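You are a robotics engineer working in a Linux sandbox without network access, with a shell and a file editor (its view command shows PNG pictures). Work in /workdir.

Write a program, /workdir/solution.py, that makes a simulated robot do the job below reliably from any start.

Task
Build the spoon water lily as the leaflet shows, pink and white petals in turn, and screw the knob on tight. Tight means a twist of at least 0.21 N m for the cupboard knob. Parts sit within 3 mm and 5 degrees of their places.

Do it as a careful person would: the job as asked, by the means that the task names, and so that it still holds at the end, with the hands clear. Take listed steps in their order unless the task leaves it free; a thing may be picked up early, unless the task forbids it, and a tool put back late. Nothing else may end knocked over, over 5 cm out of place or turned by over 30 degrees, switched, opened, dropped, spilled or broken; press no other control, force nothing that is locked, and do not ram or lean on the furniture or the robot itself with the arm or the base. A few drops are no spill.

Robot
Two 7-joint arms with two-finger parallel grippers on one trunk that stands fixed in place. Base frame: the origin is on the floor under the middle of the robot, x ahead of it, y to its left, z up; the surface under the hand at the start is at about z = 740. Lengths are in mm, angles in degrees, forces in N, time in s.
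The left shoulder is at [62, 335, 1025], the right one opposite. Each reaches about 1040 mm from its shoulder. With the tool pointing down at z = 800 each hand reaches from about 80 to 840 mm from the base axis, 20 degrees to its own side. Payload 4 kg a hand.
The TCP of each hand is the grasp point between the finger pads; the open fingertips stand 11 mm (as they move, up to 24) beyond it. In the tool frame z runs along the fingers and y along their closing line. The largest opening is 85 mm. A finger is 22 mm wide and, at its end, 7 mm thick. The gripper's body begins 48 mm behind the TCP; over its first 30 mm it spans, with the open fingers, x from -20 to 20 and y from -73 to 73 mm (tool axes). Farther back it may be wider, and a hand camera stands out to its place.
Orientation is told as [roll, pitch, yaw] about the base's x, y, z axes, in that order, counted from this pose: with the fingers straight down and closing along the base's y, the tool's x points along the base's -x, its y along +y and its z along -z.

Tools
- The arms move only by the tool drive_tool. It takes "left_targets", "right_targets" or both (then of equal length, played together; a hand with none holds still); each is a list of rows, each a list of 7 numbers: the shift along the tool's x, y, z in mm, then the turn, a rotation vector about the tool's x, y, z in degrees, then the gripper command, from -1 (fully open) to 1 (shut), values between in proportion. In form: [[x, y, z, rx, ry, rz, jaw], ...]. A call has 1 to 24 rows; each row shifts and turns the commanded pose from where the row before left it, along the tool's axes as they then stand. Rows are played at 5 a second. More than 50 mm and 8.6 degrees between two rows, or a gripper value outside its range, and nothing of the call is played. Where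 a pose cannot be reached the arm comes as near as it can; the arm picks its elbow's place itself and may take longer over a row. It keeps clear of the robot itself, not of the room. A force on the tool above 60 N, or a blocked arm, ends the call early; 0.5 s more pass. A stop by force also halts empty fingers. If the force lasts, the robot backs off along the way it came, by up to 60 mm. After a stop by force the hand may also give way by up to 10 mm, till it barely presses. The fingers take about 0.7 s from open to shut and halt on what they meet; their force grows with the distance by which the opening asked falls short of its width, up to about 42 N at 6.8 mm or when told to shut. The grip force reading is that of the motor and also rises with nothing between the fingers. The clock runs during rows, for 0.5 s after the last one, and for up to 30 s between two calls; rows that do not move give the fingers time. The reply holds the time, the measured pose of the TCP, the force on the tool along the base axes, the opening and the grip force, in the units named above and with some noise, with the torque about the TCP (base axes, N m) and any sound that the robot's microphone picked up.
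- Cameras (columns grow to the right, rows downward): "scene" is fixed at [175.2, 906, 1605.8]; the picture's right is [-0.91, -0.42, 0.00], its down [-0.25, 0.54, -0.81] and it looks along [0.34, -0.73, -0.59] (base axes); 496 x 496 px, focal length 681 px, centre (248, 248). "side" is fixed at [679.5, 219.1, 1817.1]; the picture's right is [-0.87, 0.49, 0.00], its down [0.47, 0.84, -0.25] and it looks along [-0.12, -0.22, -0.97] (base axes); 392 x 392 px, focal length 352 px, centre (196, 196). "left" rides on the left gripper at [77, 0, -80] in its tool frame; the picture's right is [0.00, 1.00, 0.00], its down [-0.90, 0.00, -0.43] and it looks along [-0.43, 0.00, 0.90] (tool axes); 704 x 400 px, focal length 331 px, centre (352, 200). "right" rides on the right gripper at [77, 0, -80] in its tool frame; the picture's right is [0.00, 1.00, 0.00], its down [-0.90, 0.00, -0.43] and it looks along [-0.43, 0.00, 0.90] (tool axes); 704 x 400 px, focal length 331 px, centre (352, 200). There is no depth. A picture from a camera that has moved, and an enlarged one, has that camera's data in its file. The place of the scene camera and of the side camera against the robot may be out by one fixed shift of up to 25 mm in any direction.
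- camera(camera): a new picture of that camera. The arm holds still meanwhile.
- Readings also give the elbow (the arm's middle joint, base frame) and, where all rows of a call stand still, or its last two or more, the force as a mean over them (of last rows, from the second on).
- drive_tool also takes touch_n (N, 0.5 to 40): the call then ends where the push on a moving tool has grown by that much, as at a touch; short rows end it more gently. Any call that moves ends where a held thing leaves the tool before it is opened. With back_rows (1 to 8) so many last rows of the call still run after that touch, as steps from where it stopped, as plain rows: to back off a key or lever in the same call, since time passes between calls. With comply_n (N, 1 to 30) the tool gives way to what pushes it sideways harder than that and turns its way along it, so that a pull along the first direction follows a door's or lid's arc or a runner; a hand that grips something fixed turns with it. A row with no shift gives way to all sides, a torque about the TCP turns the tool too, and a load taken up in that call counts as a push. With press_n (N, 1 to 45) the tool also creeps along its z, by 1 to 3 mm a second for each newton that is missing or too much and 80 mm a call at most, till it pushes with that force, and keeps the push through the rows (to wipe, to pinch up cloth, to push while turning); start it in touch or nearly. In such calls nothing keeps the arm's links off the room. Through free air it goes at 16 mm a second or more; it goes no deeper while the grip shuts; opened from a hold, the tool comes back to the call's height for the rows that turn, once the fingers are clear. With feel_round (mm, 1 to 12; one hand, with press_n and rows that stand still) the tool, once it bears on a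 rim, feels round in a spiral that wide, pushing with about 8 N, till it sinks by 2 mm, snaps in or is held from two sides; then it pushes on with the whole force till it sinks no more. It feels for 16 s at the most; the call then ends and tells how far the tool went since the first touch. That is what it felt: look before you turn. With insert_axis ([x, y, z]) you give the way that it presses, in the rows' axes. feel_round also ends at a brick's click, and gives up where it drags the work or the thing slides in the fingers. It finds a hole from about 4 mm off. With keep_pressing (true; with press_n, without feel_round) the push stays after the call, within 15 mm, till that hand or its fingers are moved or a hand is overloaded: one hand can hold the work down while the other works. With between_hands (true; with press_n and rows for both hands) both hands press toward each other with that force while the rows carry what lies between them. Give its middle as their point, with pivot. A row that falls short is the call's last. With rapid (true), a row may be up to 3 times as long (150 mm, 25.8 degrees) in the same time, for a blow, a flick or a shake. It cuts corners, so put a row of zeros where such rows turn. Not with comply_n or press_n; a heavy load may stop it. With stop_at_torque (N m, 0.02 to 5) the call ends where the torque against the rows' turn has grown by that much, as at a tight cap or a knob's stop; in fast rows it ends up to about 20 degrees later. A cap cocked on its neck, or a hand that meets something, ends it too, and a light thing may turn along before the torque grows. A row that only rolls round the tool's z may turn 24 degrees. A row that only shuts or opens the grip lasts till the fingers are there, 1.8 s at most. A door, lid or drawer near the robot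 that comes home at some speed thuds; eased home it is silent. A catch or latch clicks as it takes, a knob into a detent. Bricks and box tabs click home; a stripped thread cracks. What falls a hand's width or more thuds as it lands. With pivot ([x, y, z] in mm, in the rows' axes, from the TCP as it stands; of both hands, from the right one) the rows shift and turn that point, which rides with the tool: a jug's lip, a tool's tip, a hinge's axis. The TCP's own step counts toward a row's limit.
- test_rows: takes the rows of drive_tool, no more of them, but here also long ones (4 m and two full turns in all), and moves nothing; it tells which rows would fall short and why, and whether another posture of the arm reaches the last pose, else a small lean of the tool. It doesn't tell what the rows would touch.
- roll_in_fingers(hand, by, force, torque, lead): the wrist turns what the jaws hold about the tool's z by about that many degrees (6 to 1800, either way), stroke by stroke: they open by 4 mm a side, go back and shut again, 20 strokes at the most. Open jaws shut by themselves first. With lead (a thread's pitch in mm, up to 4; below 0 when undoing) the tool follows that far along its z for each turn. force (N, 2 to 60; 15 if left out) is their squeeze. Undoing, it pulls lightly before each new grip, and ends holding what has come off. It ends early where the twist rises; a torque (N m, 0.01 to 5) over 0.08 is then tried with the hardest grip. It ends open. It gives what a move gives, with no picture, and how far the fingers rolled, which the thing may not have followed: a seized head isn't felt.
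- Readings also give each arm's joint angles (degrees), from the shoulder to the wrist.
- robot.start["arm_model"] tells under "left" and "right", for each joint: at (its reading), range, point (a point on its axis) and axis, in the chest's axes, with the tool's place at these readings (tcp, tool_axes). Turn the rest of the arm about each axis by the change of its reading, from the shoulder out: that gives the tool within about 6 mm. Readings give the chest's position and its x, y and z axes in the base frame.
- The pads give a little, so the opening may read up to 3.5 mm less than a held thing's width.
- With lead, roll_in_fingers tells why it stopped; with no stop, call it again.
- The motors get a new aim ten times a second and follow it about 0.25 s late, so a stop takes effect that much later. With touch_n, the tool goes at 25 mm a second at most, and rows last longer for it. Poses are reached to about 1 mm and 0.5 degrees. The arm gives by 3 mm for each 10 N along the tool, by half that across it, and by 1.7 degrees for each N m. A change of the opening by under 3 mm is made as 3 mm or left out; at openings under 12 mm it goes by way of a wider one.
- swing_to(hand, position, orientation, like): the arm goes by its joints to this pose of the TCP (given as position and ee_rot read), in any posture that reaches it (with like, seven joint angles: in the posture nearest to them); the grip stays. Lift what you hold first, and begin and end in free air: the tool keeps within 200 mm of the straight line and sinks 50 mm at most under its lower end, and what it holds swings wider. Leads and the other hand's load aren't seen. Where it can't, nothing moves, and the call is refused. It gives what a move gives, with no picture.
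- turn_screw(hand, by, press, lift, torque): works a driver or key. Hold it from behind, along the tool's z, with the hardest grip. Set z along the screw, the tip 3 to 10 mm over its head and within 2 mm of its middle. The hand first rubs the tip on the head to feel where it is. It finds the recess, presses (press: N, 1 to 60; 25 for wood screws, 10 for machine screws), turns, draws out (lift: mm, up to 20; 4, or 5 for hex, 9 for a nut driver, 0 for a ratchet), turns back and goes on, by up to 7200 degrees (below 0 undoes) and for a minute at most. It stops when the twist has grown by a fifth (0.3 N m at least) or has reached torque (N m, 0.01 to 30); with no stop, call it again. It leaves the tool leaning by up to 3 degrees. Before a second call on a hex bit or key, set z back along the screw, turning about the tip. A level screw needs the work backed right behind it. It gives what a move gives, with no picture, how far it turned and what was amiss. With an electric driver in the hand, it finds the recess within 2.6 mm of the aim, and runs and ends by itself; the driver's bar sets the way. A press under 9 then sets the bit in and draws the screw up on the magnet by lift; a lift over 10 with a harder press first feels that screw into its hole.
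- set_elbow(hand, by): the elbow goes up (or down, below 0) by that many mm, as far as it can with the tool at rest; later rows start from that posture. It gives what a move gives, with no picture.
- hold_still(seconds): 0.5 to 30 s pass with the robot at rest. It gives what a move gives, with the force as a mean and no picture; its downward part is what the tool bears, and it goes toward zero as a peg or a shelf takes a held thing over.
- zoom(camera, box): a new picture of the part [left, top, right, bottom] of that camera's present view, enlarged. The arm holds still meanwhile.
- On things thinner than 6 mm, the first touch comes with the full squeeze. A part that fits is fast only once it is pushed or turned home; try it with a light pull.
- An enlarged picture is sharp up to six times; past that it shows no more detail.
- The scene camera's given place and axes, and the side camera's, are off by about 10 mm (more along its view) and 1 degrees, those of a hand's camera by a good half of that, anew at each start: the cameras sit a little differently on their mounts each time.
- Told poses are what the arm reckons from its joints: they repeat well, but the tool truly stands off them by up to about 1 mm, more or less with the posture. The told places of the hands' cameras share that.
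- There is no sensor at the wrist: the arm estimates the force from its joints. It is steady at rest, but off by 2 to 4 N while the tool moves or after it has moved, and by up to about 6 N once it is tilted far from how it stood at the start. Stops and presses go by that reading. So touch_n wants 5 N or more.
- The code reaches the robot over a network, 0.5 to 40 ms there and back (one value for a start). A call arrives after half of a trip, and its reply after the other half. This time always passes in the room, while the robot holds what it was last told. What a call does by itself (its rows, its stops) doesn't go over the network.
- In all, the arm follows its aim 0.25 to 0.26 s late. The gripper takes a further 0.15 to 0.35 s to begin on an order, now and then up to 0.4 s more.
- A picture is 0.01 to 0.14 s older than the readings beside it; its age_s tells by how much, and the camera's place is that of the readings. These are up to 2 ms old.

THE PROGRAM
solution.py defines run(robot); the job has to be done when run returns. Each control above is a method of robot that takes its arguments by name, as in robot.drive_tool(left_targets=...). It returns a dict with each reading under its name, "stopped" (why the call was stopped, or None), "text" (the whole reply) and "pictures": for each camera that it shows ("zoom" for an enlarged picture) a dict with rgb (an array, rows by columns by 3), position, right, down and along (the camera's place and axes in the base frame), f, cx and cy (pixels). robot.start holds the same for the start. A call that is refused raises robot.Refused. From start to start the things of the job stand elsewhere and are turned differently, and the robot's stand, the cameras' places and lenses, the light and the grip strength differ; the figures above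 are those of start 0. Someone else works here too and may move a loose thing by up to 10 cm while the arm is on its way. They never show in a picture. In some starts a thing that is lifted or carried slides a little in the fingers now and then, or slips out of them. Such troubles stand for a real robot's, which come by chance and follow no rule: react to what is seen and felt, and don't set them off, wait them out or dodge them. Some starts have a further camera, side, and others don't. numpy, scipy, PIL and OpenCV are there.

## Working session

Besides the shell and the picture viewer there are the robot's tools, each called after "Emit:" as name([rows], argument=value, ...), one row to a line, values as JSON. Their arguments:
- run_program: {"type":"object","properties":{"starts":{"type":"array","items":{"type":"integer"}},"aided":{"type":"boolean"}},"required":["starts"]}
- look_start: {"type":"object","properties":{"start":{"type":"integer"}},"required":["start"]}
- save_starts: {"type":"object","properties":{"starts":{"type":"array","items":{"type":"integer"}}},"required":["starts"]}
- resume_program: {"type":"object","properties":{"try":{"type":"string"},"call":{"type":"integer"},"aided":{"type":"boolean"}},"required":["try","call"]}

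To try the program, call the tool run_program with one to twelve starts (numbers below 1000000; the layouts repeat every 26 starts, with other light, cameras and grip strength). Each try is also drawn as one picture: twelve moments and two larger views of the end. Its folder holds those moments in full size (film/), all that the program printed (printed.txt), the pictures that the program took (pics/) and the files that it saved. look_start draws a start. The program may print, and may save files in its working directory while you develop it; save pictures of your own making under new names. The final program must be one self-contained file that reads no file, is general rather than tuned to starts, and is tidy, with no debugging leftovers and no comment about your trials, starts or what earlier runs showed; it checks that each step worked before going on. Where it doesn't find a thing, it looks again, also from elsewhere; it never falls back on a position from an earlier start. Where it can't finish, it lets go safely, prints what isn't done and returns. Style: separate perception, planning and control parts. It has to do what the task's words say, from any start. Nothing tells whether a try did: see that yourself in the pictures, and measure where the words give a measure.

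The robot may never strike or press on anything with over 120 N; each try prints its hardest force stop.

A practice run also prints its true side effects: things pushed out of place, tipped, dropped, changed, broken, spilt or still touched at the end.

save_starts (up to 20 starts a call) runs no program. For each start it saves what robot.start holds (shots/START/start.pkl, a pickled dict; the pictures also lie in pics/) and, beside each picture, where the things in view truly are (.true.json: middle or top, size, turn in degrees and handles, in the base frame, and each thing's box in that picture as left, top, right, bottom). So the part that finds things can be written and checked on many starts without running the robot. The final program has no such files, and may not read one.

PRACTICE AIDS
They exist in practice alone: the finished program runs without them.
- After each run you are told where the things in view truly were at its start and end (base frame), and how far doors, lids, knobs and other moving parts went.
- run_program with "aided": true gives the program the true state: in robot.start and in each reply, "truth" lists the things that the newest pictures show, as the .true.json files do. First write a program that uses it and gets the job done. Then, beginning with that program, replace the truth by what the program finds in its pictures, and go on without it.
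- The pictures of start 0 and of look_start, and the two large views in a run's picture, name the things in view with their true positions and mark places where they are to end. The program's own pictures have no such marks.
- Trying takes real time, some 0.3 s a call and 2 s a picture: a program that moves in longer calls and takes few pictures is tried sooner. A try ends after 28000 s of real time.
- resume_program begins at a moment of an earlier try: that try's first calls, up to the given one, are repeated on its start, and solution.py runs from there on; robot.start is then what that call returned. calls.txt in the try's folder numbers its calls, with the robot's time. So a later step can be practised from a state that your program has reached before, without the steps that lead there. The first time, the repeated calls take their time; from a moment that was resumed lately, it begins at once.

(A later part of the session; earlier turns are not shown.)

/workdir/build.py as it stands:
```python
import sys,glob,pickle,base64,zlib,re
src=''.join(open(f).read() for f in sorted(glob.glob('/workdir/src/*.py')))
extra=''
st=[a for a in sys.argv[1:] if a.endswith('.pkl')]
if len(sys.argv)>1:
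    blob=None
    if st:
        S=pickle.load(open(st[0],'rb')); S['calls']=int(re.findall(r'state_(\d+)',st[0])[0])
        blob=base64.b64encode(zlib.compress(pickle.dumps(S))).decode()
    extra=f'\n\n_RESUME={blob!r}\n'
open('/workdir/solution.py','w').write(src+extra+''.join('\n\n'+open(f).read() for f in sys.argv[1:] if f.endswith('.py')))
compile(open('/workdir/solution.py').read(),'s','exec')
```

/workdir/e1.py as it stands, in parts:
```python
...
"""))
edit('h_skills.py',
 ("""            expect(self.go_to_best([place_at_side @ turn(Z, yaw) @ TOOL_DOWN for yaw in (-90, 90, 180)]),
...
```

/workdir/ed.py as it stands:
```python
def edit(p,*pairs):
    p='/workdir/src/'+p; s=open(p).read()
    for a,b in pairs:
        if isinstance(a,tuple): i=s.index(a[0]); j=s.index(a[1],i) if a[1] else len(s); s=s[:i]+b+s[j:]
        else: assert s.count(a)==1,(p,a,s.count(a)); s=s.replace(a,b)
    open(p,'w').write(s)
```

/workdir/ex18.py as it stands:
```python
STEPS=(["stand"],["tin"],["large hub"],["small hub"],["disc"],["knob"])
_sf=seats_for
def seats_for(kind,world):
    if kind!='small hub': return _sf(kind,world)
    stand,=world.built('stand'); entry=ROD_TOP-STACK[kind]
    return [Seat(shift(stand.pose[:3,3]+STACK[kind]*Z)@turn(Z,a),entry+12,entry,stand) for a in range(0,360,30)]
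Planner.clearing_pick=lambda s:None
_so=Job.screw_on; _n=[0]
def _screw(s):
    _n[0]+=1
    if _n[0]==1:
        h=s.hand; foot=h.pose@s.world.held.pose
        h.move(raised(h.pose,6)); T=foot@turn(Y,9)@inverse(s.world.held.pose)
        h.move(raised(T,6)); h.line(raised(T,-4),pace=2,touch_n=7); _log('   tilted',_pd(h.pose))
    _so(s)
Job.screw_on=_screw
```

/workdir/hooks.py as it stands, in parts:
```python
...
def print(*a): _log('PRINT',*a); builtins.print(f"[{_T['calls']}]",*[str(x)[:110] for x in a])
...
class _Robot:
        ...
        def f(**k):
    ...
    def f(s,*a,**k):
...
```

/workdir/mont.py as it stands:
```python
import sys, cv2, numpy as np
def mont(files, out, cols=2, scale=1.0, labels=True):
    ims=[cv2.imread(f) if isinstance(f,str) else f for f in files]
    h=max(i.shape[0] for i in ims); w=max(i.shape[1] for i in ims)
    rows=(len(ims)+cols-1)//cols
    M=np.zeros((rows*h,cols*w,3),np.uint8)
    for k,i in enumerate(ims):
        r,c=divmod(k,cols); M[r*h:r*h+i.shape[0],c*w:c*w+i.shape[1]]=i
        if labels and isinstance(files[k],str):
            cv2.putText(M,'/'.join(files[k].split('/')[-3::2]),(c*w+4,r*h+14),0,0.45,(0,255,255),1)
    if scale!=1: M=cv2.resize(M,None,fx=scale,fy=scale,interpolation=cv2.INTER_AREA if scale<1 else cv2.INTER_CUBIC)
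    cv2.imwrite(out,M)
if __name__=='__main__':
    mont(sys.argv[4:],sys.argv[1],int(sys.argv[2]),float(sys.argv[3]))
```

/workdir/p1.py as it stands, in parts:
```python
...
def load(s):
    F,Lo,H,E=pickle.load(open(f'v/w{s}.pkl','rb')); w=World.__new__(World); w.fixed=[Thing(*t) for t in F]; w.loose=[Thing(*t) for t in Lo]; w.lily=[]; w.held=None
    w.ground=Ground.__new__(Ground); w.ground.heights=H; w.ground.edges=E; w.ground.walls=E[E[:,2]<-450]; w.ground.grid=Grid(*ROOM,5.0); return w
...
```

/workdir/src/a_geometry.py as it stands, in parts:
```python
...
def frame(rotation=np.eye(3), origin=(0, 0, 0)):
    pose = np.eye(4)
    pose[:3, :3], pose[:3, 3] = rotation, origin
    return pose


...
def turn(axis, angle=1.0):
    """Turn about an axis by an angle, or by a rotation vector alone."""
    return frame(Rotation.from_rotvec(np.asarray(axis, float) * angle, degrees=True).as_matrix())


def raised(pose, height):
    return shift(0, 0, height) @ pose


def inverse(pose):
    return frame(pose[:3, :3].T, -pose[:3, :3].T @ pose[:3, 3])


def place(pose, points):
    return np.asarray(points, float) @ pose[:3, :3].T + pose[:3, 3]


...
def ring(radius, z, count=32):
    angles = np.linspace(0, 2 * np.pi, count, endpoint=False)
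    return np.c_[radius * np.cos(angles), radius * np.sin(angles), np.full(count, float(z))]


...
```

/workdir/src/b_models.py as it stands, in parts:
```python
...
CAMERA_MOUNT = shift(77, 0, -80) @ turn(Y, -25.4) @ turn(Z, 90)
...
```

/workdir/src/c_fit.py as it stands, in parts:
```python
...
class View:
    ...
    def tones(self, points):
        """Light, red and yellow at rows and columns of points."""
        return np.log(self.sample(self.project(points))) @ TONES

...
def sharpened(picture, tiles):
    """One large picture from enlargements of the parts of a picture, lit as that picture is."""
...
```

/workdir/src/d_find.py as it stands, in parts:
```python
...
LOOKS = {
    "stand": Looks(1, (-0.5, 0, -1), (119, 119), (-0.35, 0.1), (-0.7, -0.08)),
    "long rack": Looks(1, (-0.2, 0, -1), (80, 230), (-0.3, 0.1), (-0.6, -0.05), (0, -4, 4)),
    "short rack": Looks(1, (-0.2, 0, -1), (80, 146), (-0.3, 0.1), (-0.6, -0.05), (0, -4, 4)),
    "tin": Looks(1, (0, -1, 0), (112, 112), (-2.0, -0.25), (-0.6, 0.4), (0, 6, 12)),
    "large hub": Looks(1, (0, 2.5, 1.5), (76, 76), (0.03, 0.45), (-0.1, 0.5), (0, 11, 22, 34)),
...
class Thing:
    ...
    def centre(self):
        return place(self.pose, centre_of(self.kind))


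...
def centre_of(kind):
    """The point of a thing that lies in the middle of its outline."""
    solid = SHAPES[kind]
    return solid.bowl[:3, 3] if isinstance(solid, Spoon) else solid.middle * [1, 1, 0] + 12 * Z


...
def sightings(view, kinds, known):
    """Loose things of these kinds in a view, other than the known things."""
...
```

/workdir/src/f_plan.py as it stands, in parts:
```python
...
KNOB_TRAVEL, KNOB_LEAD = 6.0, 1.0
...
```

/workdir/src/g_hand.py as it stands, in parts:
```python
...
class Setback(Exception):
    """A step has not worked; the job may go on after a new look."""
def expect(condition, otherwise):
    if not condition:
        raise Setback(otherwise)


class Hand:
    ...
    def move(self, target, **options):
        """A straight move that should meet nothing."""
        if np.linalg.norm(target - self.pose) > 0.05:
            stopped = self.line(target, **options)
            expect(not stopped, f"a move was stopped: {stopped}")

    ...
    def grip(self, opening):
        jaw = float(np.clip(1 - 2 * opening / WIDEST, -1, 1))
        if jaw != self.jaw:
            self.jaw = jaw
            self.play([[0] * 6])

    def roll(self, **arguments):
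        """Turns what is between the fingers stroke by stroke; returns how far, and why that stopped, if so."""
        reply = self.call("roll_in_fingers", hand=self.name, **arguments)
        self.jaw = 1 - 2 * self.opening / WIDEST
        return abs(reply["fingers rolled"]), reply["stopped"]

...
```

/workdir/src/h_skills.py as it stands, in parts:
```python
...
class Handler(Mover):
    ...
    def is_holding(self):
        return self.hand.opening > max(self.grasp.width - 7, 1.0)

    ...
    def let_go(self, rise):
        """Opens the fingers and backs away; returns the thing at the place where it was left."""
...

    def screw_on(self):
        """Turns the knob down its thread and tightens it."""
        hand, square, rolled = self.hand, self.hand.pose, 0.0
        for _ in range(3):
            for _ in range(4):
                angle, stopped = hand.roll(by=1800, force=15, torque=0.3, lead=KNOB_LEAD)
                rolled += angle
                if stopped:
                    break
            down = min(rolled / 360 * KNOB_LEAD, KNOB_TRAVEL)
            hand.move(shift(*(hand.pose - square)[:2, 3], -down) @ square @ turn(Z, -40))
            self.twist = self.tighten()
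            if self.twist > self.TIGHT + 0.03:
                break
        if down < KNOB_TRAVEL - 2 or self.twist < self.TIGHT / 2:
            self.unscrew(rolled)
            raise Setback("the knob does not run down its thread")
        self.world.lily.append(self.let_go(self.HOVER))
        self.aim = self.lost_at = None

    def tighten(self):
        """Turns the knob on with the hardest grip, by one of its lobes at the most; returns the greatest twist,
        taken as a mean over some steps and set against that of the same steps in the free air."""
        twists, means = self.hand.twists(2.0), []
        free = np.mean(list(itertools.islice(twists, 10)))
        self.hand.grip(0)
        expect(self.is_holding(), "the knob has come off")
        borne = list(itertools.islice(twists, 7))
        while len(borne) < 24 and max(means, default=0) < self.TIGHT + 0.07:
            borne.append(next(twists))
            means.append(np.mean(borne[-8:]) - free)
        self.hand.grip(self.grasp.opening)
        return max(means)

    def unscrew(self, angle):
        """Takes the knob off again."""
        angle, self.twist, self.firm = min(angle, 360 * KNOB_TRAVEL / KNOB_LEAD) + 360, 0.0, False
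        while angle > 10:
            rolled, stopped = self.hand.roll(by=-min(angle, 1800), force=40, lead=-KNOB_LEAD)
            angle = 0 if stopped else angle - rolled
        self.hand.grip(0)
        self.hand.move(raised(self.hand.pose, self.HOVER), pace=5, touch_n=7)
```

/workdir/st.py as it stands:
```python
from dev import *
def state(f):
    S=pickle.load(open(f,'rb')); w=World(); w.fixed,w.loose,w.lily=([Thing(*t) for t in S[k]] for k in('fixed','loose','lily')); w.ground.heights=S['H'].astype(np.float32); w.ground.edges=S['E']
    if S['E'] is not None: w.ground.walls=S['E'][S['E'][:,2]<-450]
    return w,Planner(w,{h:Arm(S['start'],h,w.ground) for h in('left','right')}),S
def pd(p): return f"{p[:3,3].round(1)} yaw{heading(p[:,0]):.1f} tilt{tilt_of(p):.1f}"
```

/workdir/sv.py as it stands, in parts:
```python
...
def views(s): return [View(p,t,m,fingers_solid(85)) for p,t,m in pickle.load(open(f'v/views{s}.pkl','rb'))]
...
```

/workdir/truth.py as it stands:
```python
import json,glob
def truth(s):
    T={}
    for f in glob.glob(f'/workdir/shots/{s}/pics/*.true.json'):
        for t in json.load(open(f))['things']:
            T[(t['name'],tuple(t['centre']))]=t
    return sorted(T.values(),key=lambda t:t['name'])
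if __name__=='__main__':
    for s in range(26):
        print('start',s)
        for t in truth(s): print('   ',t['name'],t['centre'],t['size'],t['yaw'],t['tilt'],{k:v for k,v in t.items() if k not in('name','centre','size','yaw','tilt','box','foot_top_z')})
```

```bash
cd /workdir; cut -c1-260 runs/041_start36/log.txt
```

```text
[280 419s] TAKE right knob [ 615.1 -234.2  740. ] yaw39.3 tilt0.0 pitch-0 roll-0 w31 lean0 direct slot None cost 0.0
[292 434s]    close_in d=[ 0.19 -0.84  0.34] r=[0.  0.  0.5] score 0.69 n182 
[302 445s]    check_hold d=[ 0.53 -0.51  0.92] r=[-0.4 -0.6  0.1] score 0.76 n66 
[302 445s]    take width 31.3  
[306 452s]    measure_base d=[ 0.05  0.05 -0.24] r=[-0.   0.1 -0.3] score 0.80 n128 
[308 453s]    check_hold d=[0.25 0.03 0.44] r=[ 0.8 -0.4 -0.3] score 0.74 n67 
[312 456s]    check_hold d=[ 0.    0.03 -0.02] r=[ 0.3 -0.1  0.8] score 0.59 n102 
[317 461s]    call drive_tool {'touch_n': 7} stopped: stopped in row 4 (right hand): touch {} [442.1, 15.2, 883.0] [2.7, -1.4, -1.3] 31.3 [-0.18, 0.18, -0.01]
[317 463s]    insert slot None lean 1 d=[ 0.28 -0.51  1.03] r=[-0.  -0.2 -0.4] F=[ 2.7 -1.4 -1.3]  
[320 464s]    call drive_tool {'touch_n': 7} stopped: stopped in row 5 (right hand): touch {} [446.8, 15.0, 882.9] [0.1, 2.1, -0.9] 31.3 [-0.02, 0.13, -0.14]
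[320 466s]    tilted [446.8  15.  882.9] yaw-69.0 tilt170.0
[321 466s]    call roll_in_fingers {} stopped: None {'fingers rolled': 800.0, 'strokes': 5} [445.0, 15.4, 883.7] [0.9, 0.3, -0.5] 46.8 [0.01, 0.14, 0.11]
[322 528s]    call roll_in_fingers {} stopped: the grip shut on nothing {'fingers rolled': 450.0, 'strokes': 4} [448.3, 14.7, 895.3] [-0.1, -0.3, 0.0] 0.0 [0.05, 0.19, -0.01]
[333 600s] PRINT Trying again: the knob has come off.
[333 600s]    at right [ 43.  42.   8.  75. -11.  72. -80.] [450.  15. 895.] open 0.0
[351 613s]    review ~white spoon d=[1.02 0.15 0.47] r=[-1.1  1.8 -0.4]
[351 613s]    look_over [447.  14. 750.] ['knob']  
[367 626s]    review -pink spoon [629.5  -7.4 740.3] yaw132.2 tilt18.9; +pink spoon [629.   -8.9 740.3] yaw132.1 tilt23.0 s0.83; ~pink spoon d=[ 0.01 -0.83 -0.02] r=[-1.8  1.6  0.3]
[367 626s]    look_over [577.  14. 750.] ['knob']  cpu4
[383 642s]    look_over [447. 144. 750.] ['knob']  
[397 652s]    look_over [317.  14. 750.] ['knob']  
[411 661s]    review +knob [429.  164.3 740.1] yaw17.6 tilt0.0 s0.70
[411 661s]    look_over [ 447. -116.  750.] []  
[411 661s] TAKE right knob [429.  164.3 740.1] yaw17.6 tilt0.0 pitch-0 roll-0 w31 lean0 direct slot None cost 0.4
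[416 676s]    review -knob [429.  164.3 740.1] yaw17.6 tilt0.0
[416 676s] PRINT Trying again: the knob is no longer where it was.
[416 676s]    at right [53. 49. -1. 58.  1. 73. 76.] [429. 164. 897.] open 43.1
[436 693s]    look_over [429. 164. 752.] ['knob']  
[450 702s]    look_over [559. 164. 752.] ['knob']  
[465 713s]    look_over [429. 294. 752.] ['knob']  
[480 726s]    look_over [299. 164. 752.] ['knob']  
[494 735s]    look_over [429.  34. 752.] ['knob']  
[511 749s]    look_over [532. 590. 740.] ['knob']  
[527 760s]    look_over [622. 595. 740.] ['knob']  
[534 764s]    look_over [531. 702. 740.] ['knob']  
[550 775s]    look_over [622. 665. 740.] ['knob']  
[567 789s]    review ~white spoon d=[ 1.36 -4.61  1.65] r=[-4.8 -0.2 -1. ]
[567 789s]    look_over [ 400. -450.  740.] ['knob']  
[585 806s]    look_over [ 720. -450.  740.] ['knob']  
[601 818s]    look_over [ 400. -150.  740.] ['knob']  
[618 832s]    look_over [ 720. -150.  740.] ['knob']  
[634 845s]    look_over [400. 150. 740.] ['knob']  
[649 856s]    look_over [720. 150. 740.] ['knob']  
[666 872s]    review ~white spoon d=[-1.65  2.64 -0.6 ] r=[ 4.7  0.1 -0.1]
[666 872s]    look_over [400. 450. 740.] ['knob']  
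[681 885s]    review ~white spoon d=[-1.08  4.23 -1.31] r=[1.4 0.4 0.2]
[681 885s]    look_over [720. 450. 740.] ['knob']  
[727 929s]    survey missing ['knob']  cpu6
[727 929s] PRINT Stopped: a knob is nowhere to be seen. Not built in: pink spoon, white spoon, teaspoon, knob.
[729 943s] END cpu 42
```

```bash
cd /workdir; cat > /tmp/e.py <<'EOF'
from ed import edit
edit('h_skills.py',
('''            down = min(rolled / 360 * KNOB_LEAD, KNOB_TRAVEL)
''','''            expect(self.is_holding(), "the knob has come off")
            down = min(rolled / 360 * KNOB_LEAD, KNOB_TRAVEL)
'''),
('''        if down < KNOB_TRAVEL - 2 or self.twist < self.TIGHT / 2:
            self.unscrew(rolled)
            raise Setback("the knob does not run down its thread")
''',''),
(('''
    def unscrew''',None),''))
EOF
PYTHONPATH=/workdir python /tmp/e.py; ls runs/041_start36/pics | awk '{printf "%s ",$0}' | cut -c1-1500; echo; grep -n "^41[0-9] \|^33[0-9] " runs/041_start36/calls.txt | tr '\n' ';'
```

```text
316_zoom.json 316_zoom.png 322_right.json 322_right.png 326_zoom.json 326_zoom.png 329_zoom.json 329_zoom.png 339_zoom.json 339_zoom.png 343_zoom.json 343_zoom.png 346_zoom.json 346_zoom.png 350_zoom.json 350_zoom.png 379_right.json 379_right.png 380_zoom.json 380_zoom.png 381_zoom.json 381_zoom.png 382_zoom.json 382_zoom.png 383_zoom.json 383_zoom.png 387_right.json 387_right.png 388_zoom.json 388_zoom.png 389_zoom.json 389_zoom.png 390_zoom.json 390_zoom.png 391_zoom.json 391_zoom.png 396_right.json 396_right.png 397_zoom.json 397_zoom.png 398_zoom.json 398_zoom.png 399_zoom.json 399_zoom.png 400_zoom.json 400_zoom.png 404_right.json 404_right.png 405_zoom.json 405_zoom.png 406_zoom.json 406_zoom.png 407_zoom.json 407_zoom.png 408_zoom.json 408_zoom.png 412_right.json 412_right.png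 413_zoom.json 413_zoom.png 414_zoom.json 414_zoom.png 415_zoom.json 415_zoom.png 416_zoom.json 416_zoom.png 420_right.json 420_right.png 421_zoom.json 421_zoom.png 422_zoom.json 422_zoom.png 423_zoom.json 423_zoom.png 424_zoom.json 424_zoom.png 427_right.json 427_right.png 428_zoom.json 428_zoom.png 429_zoom.json 429_zoom.png 430_zoom.json 430_zoom.png 431_zoom.json 431_zoom.png 434_right.json 434_right.png 435_zoom.json 435_zoom.png 436_zoom.json 436_zoom.png 437_zoom.json 437_zoom.png 438_zoom.json 438_zoom.png 442_right.json 442_right.png 443_zoom.json 443_zoom.png 444_zoom.json 444_zoom.png 445_zoom.json 445_zoom.png 446_zoom.json 446_zoom.png 449_right.json 449_right.png 450_zoom.json 450_zo

330:330 596.4 s drive_tool;331:331 597.5 s drive_tool;332:332 598.6 s drive_tool;333:333 599.8 s drive_tool;334:334 601.3 s hold_still;335:335 602.0 s drive_tool;336:336 604.6 s drive_tool;337:337 607.1 s swing_to;338:338 608.1 s hold_still;339:339 608.2 s camera;410:410 661.0 s zoom;411:411 661.0 s zoom;412:412 664.0 s drive_tool;413:413 669.3 s swing_to;414:414 674.5 s swing_to;415:415 675.5 s hold_still;416:416 675.5 s camera;417:417 677.2 s hold_still;418:418 678.0 s drive_tool;419:419 680.2 s swing_to;
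```

```bash
cd /workdir; ls runs/041_start36/pics | grep right.png | tr '\n' ' ' | cut -c1-400; P=runs/041_start36/pics; python mont.py v/kk.jpg 2 1 $P/379_right.png $P/412_right.png $P/420_right.png $P/449_right.png $P/456_right.png $P/465_right.png 2>&1 | tail -1
```

```text
322_right.png 379_right.png 387_right.png 396_right.png 404_right.png 412_right.png 420_right.png 427_right.png 434_right.png 442_right.png 449_right.png 458_right.png 600_right.png 608_right.png 618_right.png 626_right.png 635_right.png 643_right.png 652_right.png 660_right.png 668_right.png 676_right.png 684_right.png 692_right.png 733_right.png 741_right.png 748_right.png 
AttributeError: 'NoneType' object has no attribute 'shape'
```

```bash
cd /workdir; P=runs/041_start36/pics; python mont.py v/kk.jpg 3 0.8 $P/379_right.png $P/387_right.png $P/412_right.png $P/420_right.png $P/427_right.png $P/434_right.png $P/442_right.png $P/449_right.png $P/458_right.png; ls $P | wc -l
```

```text
508
```

View /workdir/v/kk.jpg

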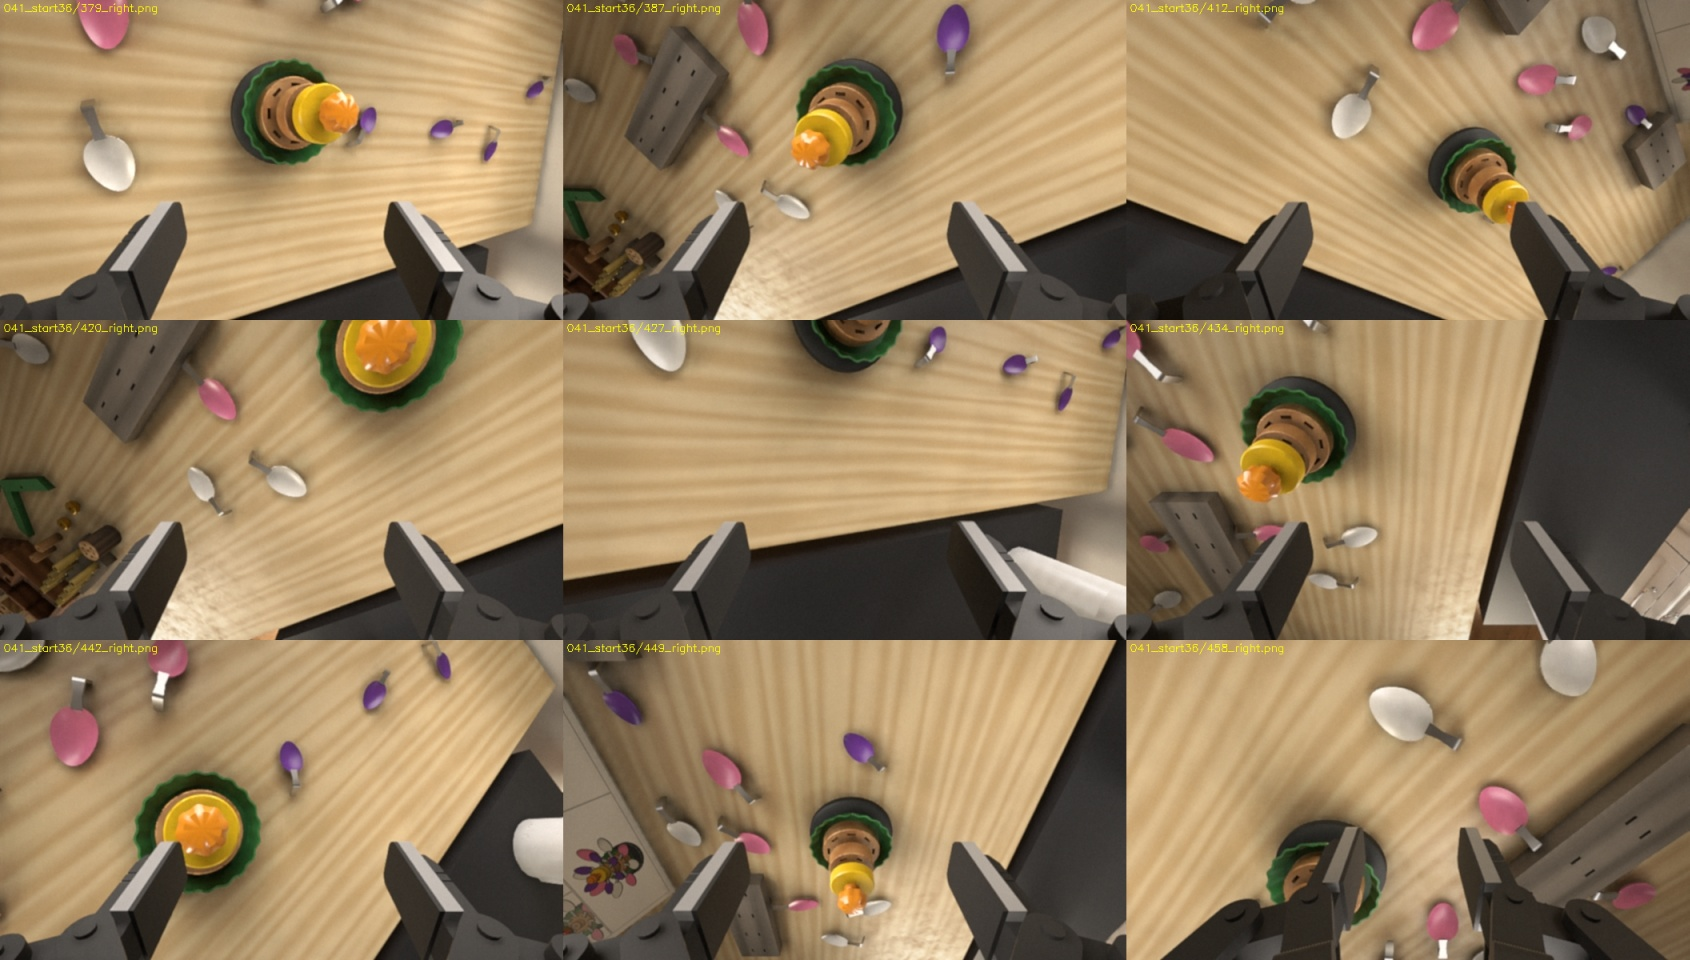

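```bash
cd /workdir; cat > /tmp/e.py <<'EOF'
from ed import edit
edit('h_skills.py',
(('''    def screw_on(self):''','''    def tighten(self):'''),
'''    def screw_on(self):
        """Turns the knob down its thread and tightens it. The hand is set square anew after every two turns."""
        hand, square, turns, twists = self.hand, self.hand.pose, 0.0, [0.0]
        while max(twists) < self.TIGHT + 0.03 and len(twists) < 5 and turns < 24:
            angle, stopped = hand.roll(by=720, force=15, torque=0.3, lead=KNOB_LEAD)
            turns += angle / 360
            hand.grip(self.grasp.opening)
            hand.move(raised(square, -min(turns * KNOB_LEAD, KNOB_TRAVEL)) @ turn(Z, -40), touch_n=12)
            if stopped or turns * KNOB_LEAD > KNOB_TRAVEL + 3:
                twists.append(self.tighten())
        self.twist, self.aim = max(twists), None
        self.world.lily.append(self.let_go(self.HOVER))
        self.lost_at = None

'''))
EOF
PYTHONPATH=/workdir python /tmp/e.py; python build.py hooks.py ex18.py runs/038_start36/state_0280.pkl
```

```text
(no output)
```

Emit:
resume_program(try="038_start36", call=280)

```text
start 36: the program ran to its end; ended at 716 s after 75 calls; force stops 0; side effects: none; picture: runs/042_start36/film.png
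truly, at the start (base frame, mm): lily stand middle [443.0, 15.0, 795.0], turned 157.0 degrees; tart tin middle [515.0, -272.0, 748.0], turned -93.0 degrees; large hub middle [536.0, -389.0, 756.0], turned -91.0 degrees; soup spoon middle [457.0, 303.0, 743.0], turned -3.0 degrees; soup spoon middle [712.0, 199.0, 743.0], turned 30.0 degrees; soup spoon middle [413.0, 195.0, 743.0], turned -167.0 degrees; soup spoon middle [594.0, -77.0, 743.0], turned -53.0 degrees; soup spoon middle [794.0, 366.0, 743.0], turned -146.0 degrees; soup spoon middle [545.0, 182.0, 743.0], turned 177.0 degrees; soup spoon middle [688.0, -2.0, 743.0], turned 104.0 degrees; soup spoon middle [600.0, 23.0, 743.0], turned 132.0 degrees; small hub middle [666.0, -455.0, 761.0], turned -153.0 degrees; teaspoon middle [694.0, -178.0, 742.0], turned 100.0 degrees; teaspoon middle [387.0, -413.0, 742.0], turned 180.0 degrees; teaspoon middle [830.0, -480.0, 742.0], turned 47.0 degrees; teaspoon middle [425.0, -109.0, 742.0], turned -40.0 degrees
truly, at the end (base frame, mm): lily stand middle [442.0, 15.0, 795.0], turned 156.0 degrees; tart tin middle [443.0, 14.0, 770.0], turned -111.0 degrees; large hub middle [443.0, 15.0, 780.0], turned -92.0 degrees; soup spoon middle [457.0, 303.0, 743.0], turned -3.0 degrees; soup spoon middle [712.0, 199.0, 743.0], turned 30.0 degrees; soup spoon middle [413.0, 195.0, 743.0], turned -167.0 degrees; soup spoon middle [594.0, -77.0, 743.0], turned -53.0 degrees; soup spoon middle [794.0, 366.0, 743.0], turned -146.0 degrees; soup spoon middle [545.0, 182.0, 743.0], turned 177.0 degrees; soup spoon middle [688.0, -2.0, 743.0], turned 104.0 degrees; soup spoon middle [600.0, 23.0, 743.0], turned 132.0 degrees; small hub middle [443.0, 14.0, 818.0], turned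 118.0 degrees; teaspoon middle [694.0, -178.0, 742.0], turned 100.0 degrees; teaspoon middle [387.0, -413.0, 742.0], turned 180.0 degrees; teaspoon middle [830.0, -480.0, 742.0], turned 47.0 degrees; teaspoon middle [425.0, -109.0, 742.0], turned -40.0 degrees
[353] The lily is built, and its knob is tightened with about 0.34 N m.
```

```bash
cd /workdir; cut -c1-260 runs/042_start36/log.txt | tail -n +8; cut -c1-220 runs/038_start38/log.txt | grep -v "close_in\|check_hold\|measure_base\|take width\|insert\|let_go\|confirm" | head -40; ls runs/038_start38
```

```text
[315 459s]    call drive_tool {'touch_n': 7} stopped: stopped in row 3 (right hand): touch {} [442.2, 14.7, 882.5] [2.4, 0.6, 0.1] 31.3 [0.09, 0.21, 0.06]
[315 460s]    insert slot None lean 1 d=[ 0.66 -0.73 -0.03] r=[ 0.1 -0.1 -0.4] F=[2.4 0.6 0.1]  
[318 462s]    call drive_tool {'touch_n': 7} stopped: stopped in row 5 (right hand): touch {} [446.0, 14.4, 882.8] [-1.1, -1.1, 1.4] 31.6 [0.02, 0.2, 0.09]
[318 463s]    tilted [446.   14.4 882.8] yaw-68.9 tilt169.8
[319 463s]    call roll_in_fingers {} stopped: None {'fingers rolled': 720.0, 'strokes': 5} [444.0, 13.8, 883.2] [0.4, 0.1, -2.2] 46.5 [-0.03, -0.05, 0.07]
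[322 526s]    call roll_in_fingers {} stopped: None {'fingers rolled': 720.0, 'strokes': 6} [444.9, 14.5, 881.9] [1.6, 0.8, -0.4] 46.8 [0.0, 0.29, -0.13]
[325 590s]    call roll_in_fingers {} stopped: None {'fingers rolled': 720.0, 'strokes': 6} [445.2, 14.9, 877.2] [1.9, 1.0, -1.1] 47.1 [-0.18, 0.26, -0.02]
[328 652s]    call roll_in_fingers {} stopped: the twist at the wrist rose to the torque asked for {'fingers rolled': 121.0, 'strokes': 4} [445.1, 15.4, 877.3] [0.6, 1.1, -1.5] 46.8 [-0.08, 0.15, 0.0]
[350 706s]    tighten 0.341 d=[ 0.81 -0.33 -0.26] r=[-0.1  0.1 35.9]  
[353 709s]    let_go [440.5  13.5 845.1] yaw3.8 tilt9.4  
[353 709s] PRINT The lily is built, and its knob is tightened with about 0.34 N m.
[355 716s] END cpu 3
[42 73s]    calibrate_on teaspoon [ 491.8 -284.   741.9] yaw127.9 tilt28.7 True d=[ 1.29  1.94 -4.56] r=[ 0.2  0.3 -0.4] miss (6, np.float64(0.23))  
[110 166s]    calibrate_on pink spoon [400.1  80.2 743.3] yaw-146.3 tilt23.4 True d=[-4.58 -1.91 -5.02] r=[ 0.3 -0.1 -0.2] miss (6, np.float64(0.26))  
[132 182s]    survey missing []  cpu54
[132 182s] TAKE right tin [ 469.3 -384.   741. ] yaw-8.1 tilt0.0 pitch-11 roll31 w4 lean33 direct slot None cost 0.4
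[173 270s] TAKE right large hub [ 439.9 -551.   740.1] yaw20.8 tilt0.0 pitch-0 roll-0 w30 lean0 direct slot None cost 0.0
[219 331s] TAKE right small hub [ 615.9 -538.5  740. ] yaw88.1 tilt0.0 pitch-0 roll-0 w24 lean0 direct slot None cost 0.0
[261 385s] TAKE left disc [531.8 476.4 740.4] yaw-3.0 tilt0.0 pitch10 roll-17 w52 lean20 direct slot None cost 0.8
[268 400s]    review -disc [531.8 476.4 740.4] yaw-3.0 tilt0.0; +disc [513.8 503.  741.7] yaw-3.2 tilt0.0 s0.70
[268 400s] PRINT Trying again: the disc is no longer where it was.
[268 400s]    at left [-7. 38. -2. 85. 21. 66. 58.] [533. 474. 896.] open 64.4
[269 402s] TAKE left disc [513.8 503.  741.7] yaw-3.2 tilt0.0 pitch-0 roll-20 w52 lean20 direct slot None cost 0.5
[274 406s]    review -disc [513.8 503.  741.7] yaw-3.2 tilt0.0; +disc [534.3 496.7 745.9] yaw2.4 tilt0.0 s0.76
[274 406s] PRINT Trying again: the disc is no longer where it was.
[274 406s]    at left [ -9.  30.  -2. 100.  27.  50.  83.] [514. 500. 896.] open 64.4
[275 408s] TAKE left disc [534.3 496.7 745.9] yaw2.4 tilt0.0 pitch-0 roll-20 w52 lean20 direct slot None cost 0.5
[280 412s]    review -disc [534.3 496.7 745.9] yaw2.4 tilt0.0; +disc [526.4 498.3 746.4] yaw1.5 tilt0.0 s0.73
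[280 412s] PRINT Trying again: the disc is no longer where it was.
[280 412s]    at left [-8. 33. -1. 94. 25. 54. 79.] [534. 494. 895.] open 64.4
[281 414s] TAKE left disc [526.4 498.3 746.4] yaw1.5 tilt0.0 pitch10 roll-17 w52 lean20 direct slot None cost 0.5
[285 418s]    review -disc [526.4 498.3 746.4] yaw1.5 tilt0.0; +disc [514.6 493.2 744.4] yaw-1.4 tilt0.0 s0.73
[285 418s] PRINT Trying again: the disc is no longer where it was.
[285 418s]    at left [-9. 38. -0. 84. 20. 67. 58.] [527. 496. 896.] open 64.4
[286 420s] TAKE left disc [514.6 493.2 744.4] yaw-1.4 tilt0.0 pitch-10 roll-17 w52 lean20 direct slot None cost 0.8
[289 425s]    review -disc [514.6 493.2 744.4] yaw-1.4 tilt0.0; +disc [548.6 497.4 742.2] yaw-0.6 tilt0.0 s0.73
[289 425s] PRINT Trying again: the disc is no longer where it was.
[289 425s]    at left [-11.  25.  -1. 109.  27.  36. 111.] [514. 491. 896.] open 64.4
[290 427s] TAKE left disc [548.6 497.4 742.2] yaw-0.6 tilt0.0 pitch10 roll-17 w52 lean20 direct slot None cost 0.5
[295 433s]    review -disc [548.6 497.4 742.2] yaw-0.6 tilt0.0; +disc [508.1 495.7 741.7] yaw-1.6 tilt0.0 s0.70
[295 433s] PRINT Trying again: the disc is no longer where it was.
[295 433s]    at left [-7. 40.  1. 80. 20. 68. 60.] [550. 495. 896.] open 64.4
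[296 435s] TAKE left disc [508.1 495.7 741.7] yaw-1.6 tilt0.0 pitch10 roll-17 w52 lean20 direct slot None cost 0.5
[299 437s]    review -disc [508.1 495.7 741.7] yaw-1.6 tilt0.0; +disc [520.8 494.2 747. ] yaw2.5 tilt0.0 s0.74
[299 437s] PRINT Trying again: the disc is no longer where it was.
[299 437s]    at left [-8. 36.  1. 89. 21. 64. 59.] [509. 494. 896.] open 64.4
[300 439s] TAKE left disc [520.8 494.2 747. ] yaw2.5 tilt0.0 pitch-0 roll-10 w52 lean10 direct slot None cost 1.2
[303 443s]    review -disc [520.8 494.2 747. ] yaw2.5 tilt0.0; +disc [529.7 494.1 745. ] yaw0.5 tilt0.0 s0.76
[303 443s] PRINT Trying again: the disc is no longer where it was.
[303 443s]    at left [-13.  32.   0.  94.  12.  53.  94.] [521. 493. 895.] open 64.4
[304 445s] TAKE left disc [529.7 494.1 745. ] yaw0.5 tilt0.0 pitch10 roll-17 w52 lean20 direct slot None cost 0.9
[310 461s]    review -disc [529.7 494.1 745. ] yaw0.5 tilt0.0; +disc [534.6 463.4 741.4] yaw-2.9 tilt0.0 s0.76
calls.txt
film
film.png
fit
fit_0145_close_in.jpg
fit_0155_check_hold.jpg
fit_0159_measure_base.jpg
fit_0161_check_hold.jpg
fit_0165_check_hold.jpg
fit_0173_confirm.jpg
fit_0188_close_in.jpg
fit_0195_check_hold.jpg
fit_0200_measure_base.jpg
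fit_0202_check_hold.jpg
fit_0206_check_hold.jpg
fit_0219_confirm.jpg
fit_0229_close_in.jpg
fit_0239_check_hold.jpg
fit_0243_measure_base.jpg
fit_0245_check_hold.jpg
fit_0249_check_hold.jpg
fit_0261_confirm.jpg
fit_0328_close_in_FAIL.jpg
log.txt
pics
printed.txt
solution.py
state_0132.pkl
state_0173.pkl
state_0219.pkl
state_0261.pkl
state_0268.pkl
state_0269.pkl
state_0274.pkl
state_0275.pkl
state_0280.pkl
state_0281.pkl
state_0285.pkl
state_0286.pkl
state_0289.pkl
state_0290.pkl
state_0295.pkl
state_0296.pkl
state_0299.pkl
state_0300.pkl
state_0303.pkl
state_0304.pkl
state_0310.pkl
state_0311.pkl
state_0316.pkl
state_0317.pkl
state_0321.pkl
state_0322.pkl
state_0328.pkl
state_0347.pkl
state_0351.pkl
state_0352.pkl
state_0357.pkl
state_0361.pkl
```

```bash
cd /workdir; P=runs/038_start38/pics; ls $P | grep -v zoom | grep png | tr '\n' ' '; cat sv.py dev.py; ls v | head -80 | tr '\n' ' '
```

```text
000_left.png 000_right.png 000_scene.png 000_side.png 011_right.png 060_right.png 067_right.png 075_right.png 094_left.png 101_left.png 138_left.png 145_left.png 153_left.png 166_right.png 212_right.png 257_right.png 305_left.png 311_left.png 317_left.png 323_left.png 327_left.png 333_left.png 338_left.png 342_left.png 350_left.png 356_left.png 361_left.png 365_left.png 377_left.png 384_left.png 392_left.png 399_left.png from p1 import *
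from truth import truth
def views(s): return [View(p,t,m,fingers_solid(85)) for p,t,m in pickle.load(open(f'v/views{s}.pkl','rb'))]
MID={'teaspoon':[28.6,0,17.5],'pink spoon':[39.6,0,20],'white spoon':[39.6,0,20],'stand':[0,0,55.5],'tin':[0,0,8],'large hub':[0,0,16],'small hub':[0,0,21.5]}
NAME={'lily stand':['stand'],'tart tin':['tin'],'soup spoon':['pink spoon','white spoon']}
def compare(s,w):
    out=[]
    for t in truth(s):
        c=[x for x in w.loose if x.kind in NAME.get(t['name'],[t['name']]) and x.kind in MID]
        if not c: continue
        d=[place(x.pose,MID[x.kind])-t['centre'] for x in c]; k=int(np.argmin(np.linalg.norm(d,axis=1))); x=c[k]
        dt=tilt_of(x.pose)-t['tilt']
        out.append((np.linalg.norm(d[k]),dt,x.kind,d[k].round(1).tolist(),t['centre'],t['tilt'],round(x.score,2)))
    return out
if __name__=='__main__':
    for s in range(26):
        w=load(s); o=compare(s,w); print(s,'med %.1f'%np.median([a[0] for a in o]),'minscore %.2f'%min(t.score for t in w.loose),[(round(a[1]),)+a[2:] for a in o if a[0]>3.5 or abs(a[1])>8],[(t.kind,round(tilt_of(t.pose))) for t in w.loose if tilt_of(t.pose)>40])
import glob,pickle
from mont import mont
exec(''.join(open(f).read() for f in sorted(glob.glob('/workdir/src/*.py'))))
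np.set_printoptions(precision=2,suppress=True,linewidth=170)
def draw(view,solid,pose,col=(0,255,0),img=None,sp=1.0):
    img=view.rgb[:,:,::-1].copy() if img is None else img
    l,d,o,t=solid.visible_edges(place(inverse(pose),view.eye),sp); P=place(pose,l)
    for u in view.project(P[view.shows(P)]): cv2.circle(img,(int(u[0]*16),int(u[1]*16)),8,col,-1,cv2.LINE_AA,4)
    return img
def start(s): return pickle.load(open(f'/workdir/shots/{s}/start.pkl','rb'))
P.pkl P2.pkl R.pkl a.png a.txt b.png b.txt c.png cal.pkl kk.jpg m.jpg m.png m2.jpg pa.txt pb.txt soup.png soup.txt stuck11.pkl stuck17.pkl stuck21.pkl stuck5.pkl stuck8.pkl stuck9.pkl tea.png tea.txt top.png truth.txt views0.pkl views1.pkl views10.pkl views11.pkl views12.pkl views13.pkl views14.pkl views15.pkl views16.pkl views17.pkl views18.pkl views19.pkl views2.pkl views20.pkl views21.pkl views22.pkl views23.pkl views24.pkl views25.pkl views3.pkl views4.pkl views5.pkl views6.pkl views7.pkl views8.pkl views9.pkl w0.pkl w1.pkl w10.pkl w11.pkl w12.pkl w13.pkl w14.pkl w15.pkl w16.pkl w17.pkl w18.pkl w19.pkl w2.pkl w20.pkl w21.pkl w22.pkl w23.pkl w24.pkl w25.pkl w3.pkl w4.pkl w5.pkl w6.pkl w7.pkl w8.pkl w9.pkl 
```

```bash
cd /workdir; P=runs/038_start38/pics; python mont.py v/kk.jpg 3 0.8 $P/060_right.png $P/067_right.png $P/075_right.png $P/138_left.png $P/145_left.png $P/153_left.png $P/305_left.png $P/311_left.png $P/327_left.png; cat $P/139_zoom.json; cat $P/138_left.json; cat ex14.py
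```

```text
{"position": [519.4, 471.4, 1150.9], "right": [0.9816, -0.0032, 0.1911], "down": [0.0177, -0.994, -0.1082], "along": [0.1903, 0.1096, -0.9756], "f": 662.3, "cx": 704.0, "cy": 400.0, "age_s": 0.039}{"position": [519.4, 471.4, 1150.9], "right": [0.9816, -0.0032, 0.1911], "down": [0.0177, -0.994, -0.1082], "along": [0.1903, 0.1096, -0.9756], "f": 331.2, "cx": 352.0, "cy": 200.0, "age_s": 0.019}import pickle,time
np.set_printoptions(precision=2,suppress=True,linewidth=170)
def run(robot):
    m=Mover(robot); t=time.process_time()
    V=m.survey(); w=m.world
    print('missing',w.missing(),'leaflet',len(w.fixed),'cal',[round(h.calibration,2) for h in m.hands.values()],'t',m.hand.readings['time_s'],'cpu %.0f'%(time.process_time()-t))
    pickle.dump(([(t.kind,t.pose,t.score) for t in w.fixed],[(t.kind,t.pose,t.score) for t in w.loose],w.ground.heights,w.ground.edges),open('world.pkl','wb'))
    pickle.dump([({'rgb':v.rgb,'f':v.focal,'cx':v.centre[0]+.5,'cy':v.centre[1]+.5},v.tool,v.mount) for v in V],open('views.pkl','wb'))
```

View /workdir/v/kk.jpg

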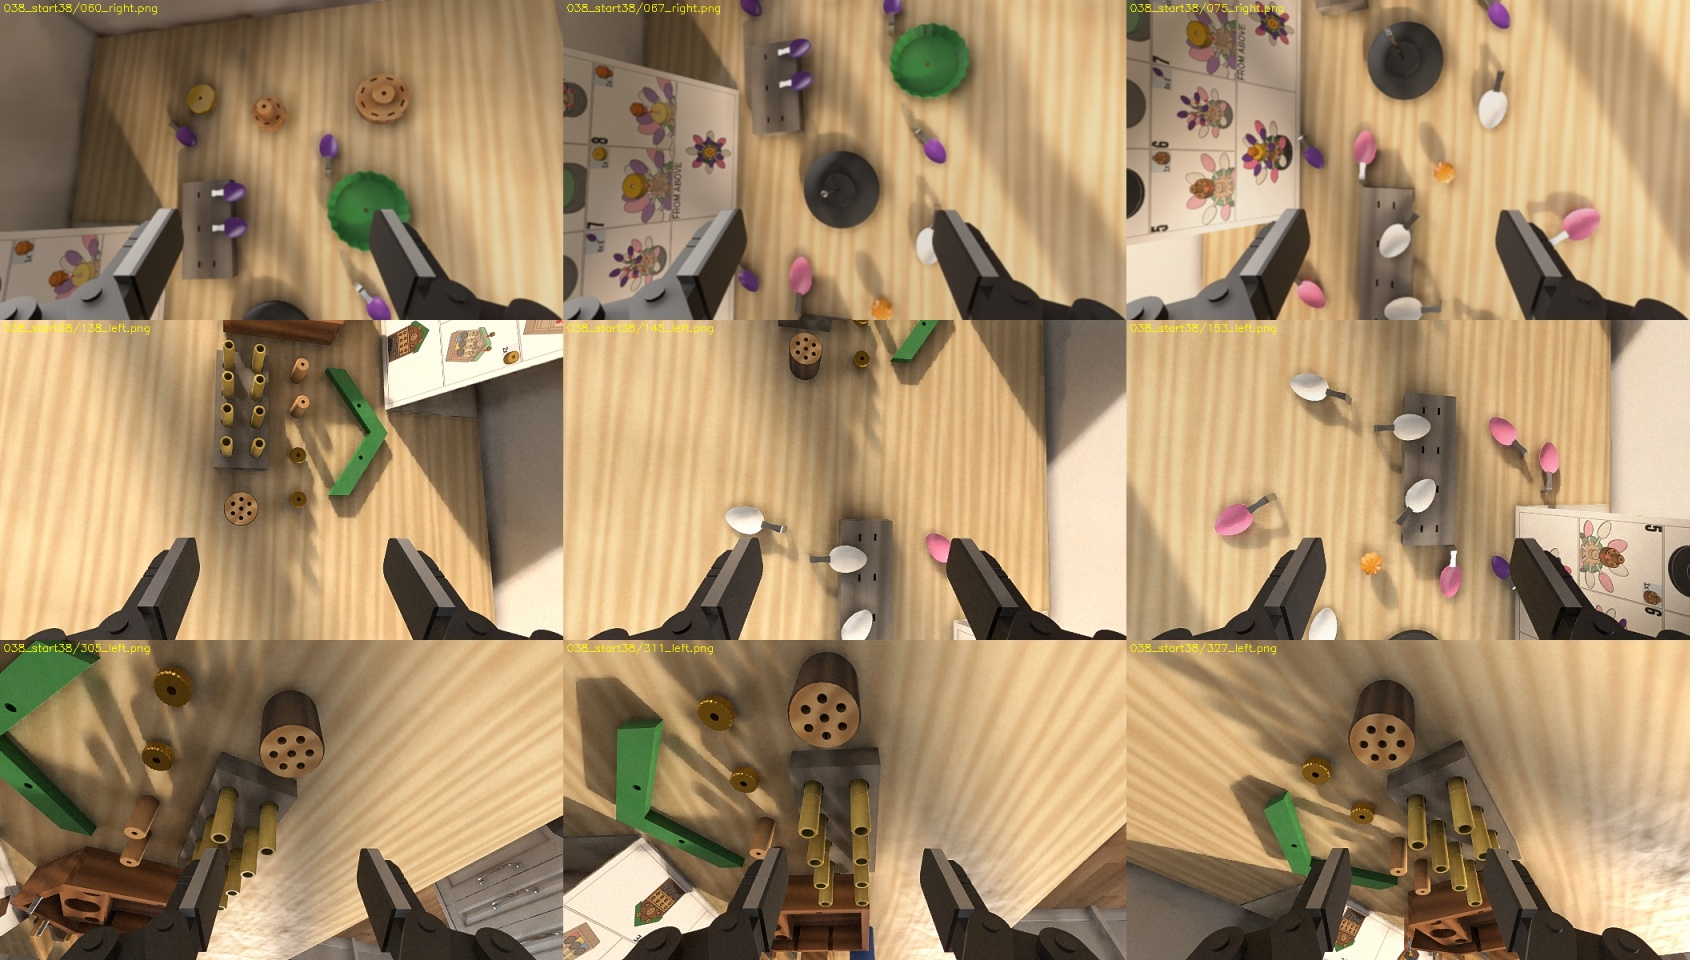

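```bash
cd /workdir; cat p1.py | head -20; cat > u5.py <<'EOF'
from sv import *
import json,sys
from PIL import Image
from st import state
def pic(f):
    j=json.load(open(f[:-4]+'.json')); j['rgb']=np.array(Image.open(f).convert('RGB')); return j
def run_views(d,nums,mounts):
    V=[]
    for n,h in nums:
        p=pic(f'{d}/pics/{n:03d}_{h}.png'); t=[pic(f'{d}/pics/{n+k:03d}_zoom.png') for k in range(1,5)]
        cam=frame(np.array([p['right'],p['down'],p['along']]).T,p['position']); u,_,vt=np.linalg.svd(cam[:3,:3]); cam[:3,:3]=u@vt
        V.append((sharpened(p,t),cam@inverse(CAMERA_MOUNT),mounts[h]))
    return V
if __name__=='__main__':
    w,_,S=state('runs/038_start38/state_0132.pkl')
    pickle.dump(run_views('runs/038_start38',[(60,'right'),(67,'right'),(75,'right'),(138,'left'),(145,'left'),(153,'left')],S['mounts']),open('v/views38.pkl','wb'))
    for v in views(38):
        for t,_ in sightings(v,['disc','knob'],[]):
            inside = ring(1, 0, 16) * [*LOOKS[t.kind].outline, 0] * 0.3 + centre_of(t.kind)
            print(t.kind,t.centre.round(),round(t.score,2),np.median(v.tones(place(t.pose, inside)[None])[0], axis=0) - v.table_tones)
EOF
python u5.py
```

```text
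from dev import *
import sys,time
def load(s):
    F,Lo,H,E=pickle.load(open(f'v/w{s}.pkl','rb')); w=World.__new__(World); w.fixed=[Thing(*t) for t in F]; w.loose=[Thing(*t) for t in Lo]; w.lily=[]; w.held=None
    w.ground=Ground.__new__(Ground); w.ground.heights=H; w.ground.edges=E; w.ground.walls=E[E[:,2]<-450]; w.ground.grid=Grid(*ROOM,5.0); return w
def gdesc(p):
    T=p.thing.pose@p.grasp.tool; u=-p.grasp.tool[:3,2]
    return 'pitch %4.0f roll %3.0f w%2.0f lean %2.0f'%(np.degrees(np.arctan2(u[0],u[2])),np.degrees(np.arcsin(u[1])),p.grasp.width,angle_between(T[:3,2],-Z))
def sim(s,verbose=True):
    w=load(s); st=start(s); P=Planner(w,{h:Arm(st,h,w.ground) for h in('left','right')}); busy='left'
    stand,=w.lying('stand'); out=[]; t0=time.time(); p=P.stand_pick(stand)
    for n in range(5):
        if not p: break
        out.append(f'STAND:{p.thing.kind}{p.pull} {p.hand} {p.cost:.1f} {time.time()-t0:.0f}s')
        if p.pull is not None: p.thing.pose=shift(p.pull)@p.thing.pose
        else: p.thing.pose=min(next(P.resting_seats(p.thing.kind,[],p.thing)),key=lambda s:s.cost).pose
        p=P.stand_pick(stand)
    w.loose.remove(stand); w.lily.append(stand)
    for kinds in(['tin'],['large hub'],['pink spoon','white spoon'],['small hub'],['teaspoon'],['disc'],['knob']):
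        for n in range(24):
disc [ 739. -573.  752.] 0.74 [-0.29  0.03  0.23]
knob [537. -18. 752.] 0.71 [-0.25  0.24  0.65]
knob [537. -20. 752.] 0.64 [-0.26  0.22  0.61]
disc [531. 476. 752.] 0.8 [-0.47  0.11  0.13]
disc [531. 499. 752.] 0.58 [-0.62  0.1   0.14]
knob [537. -23. 752.] 0.59 [-0.16  0.17  0.55]
```

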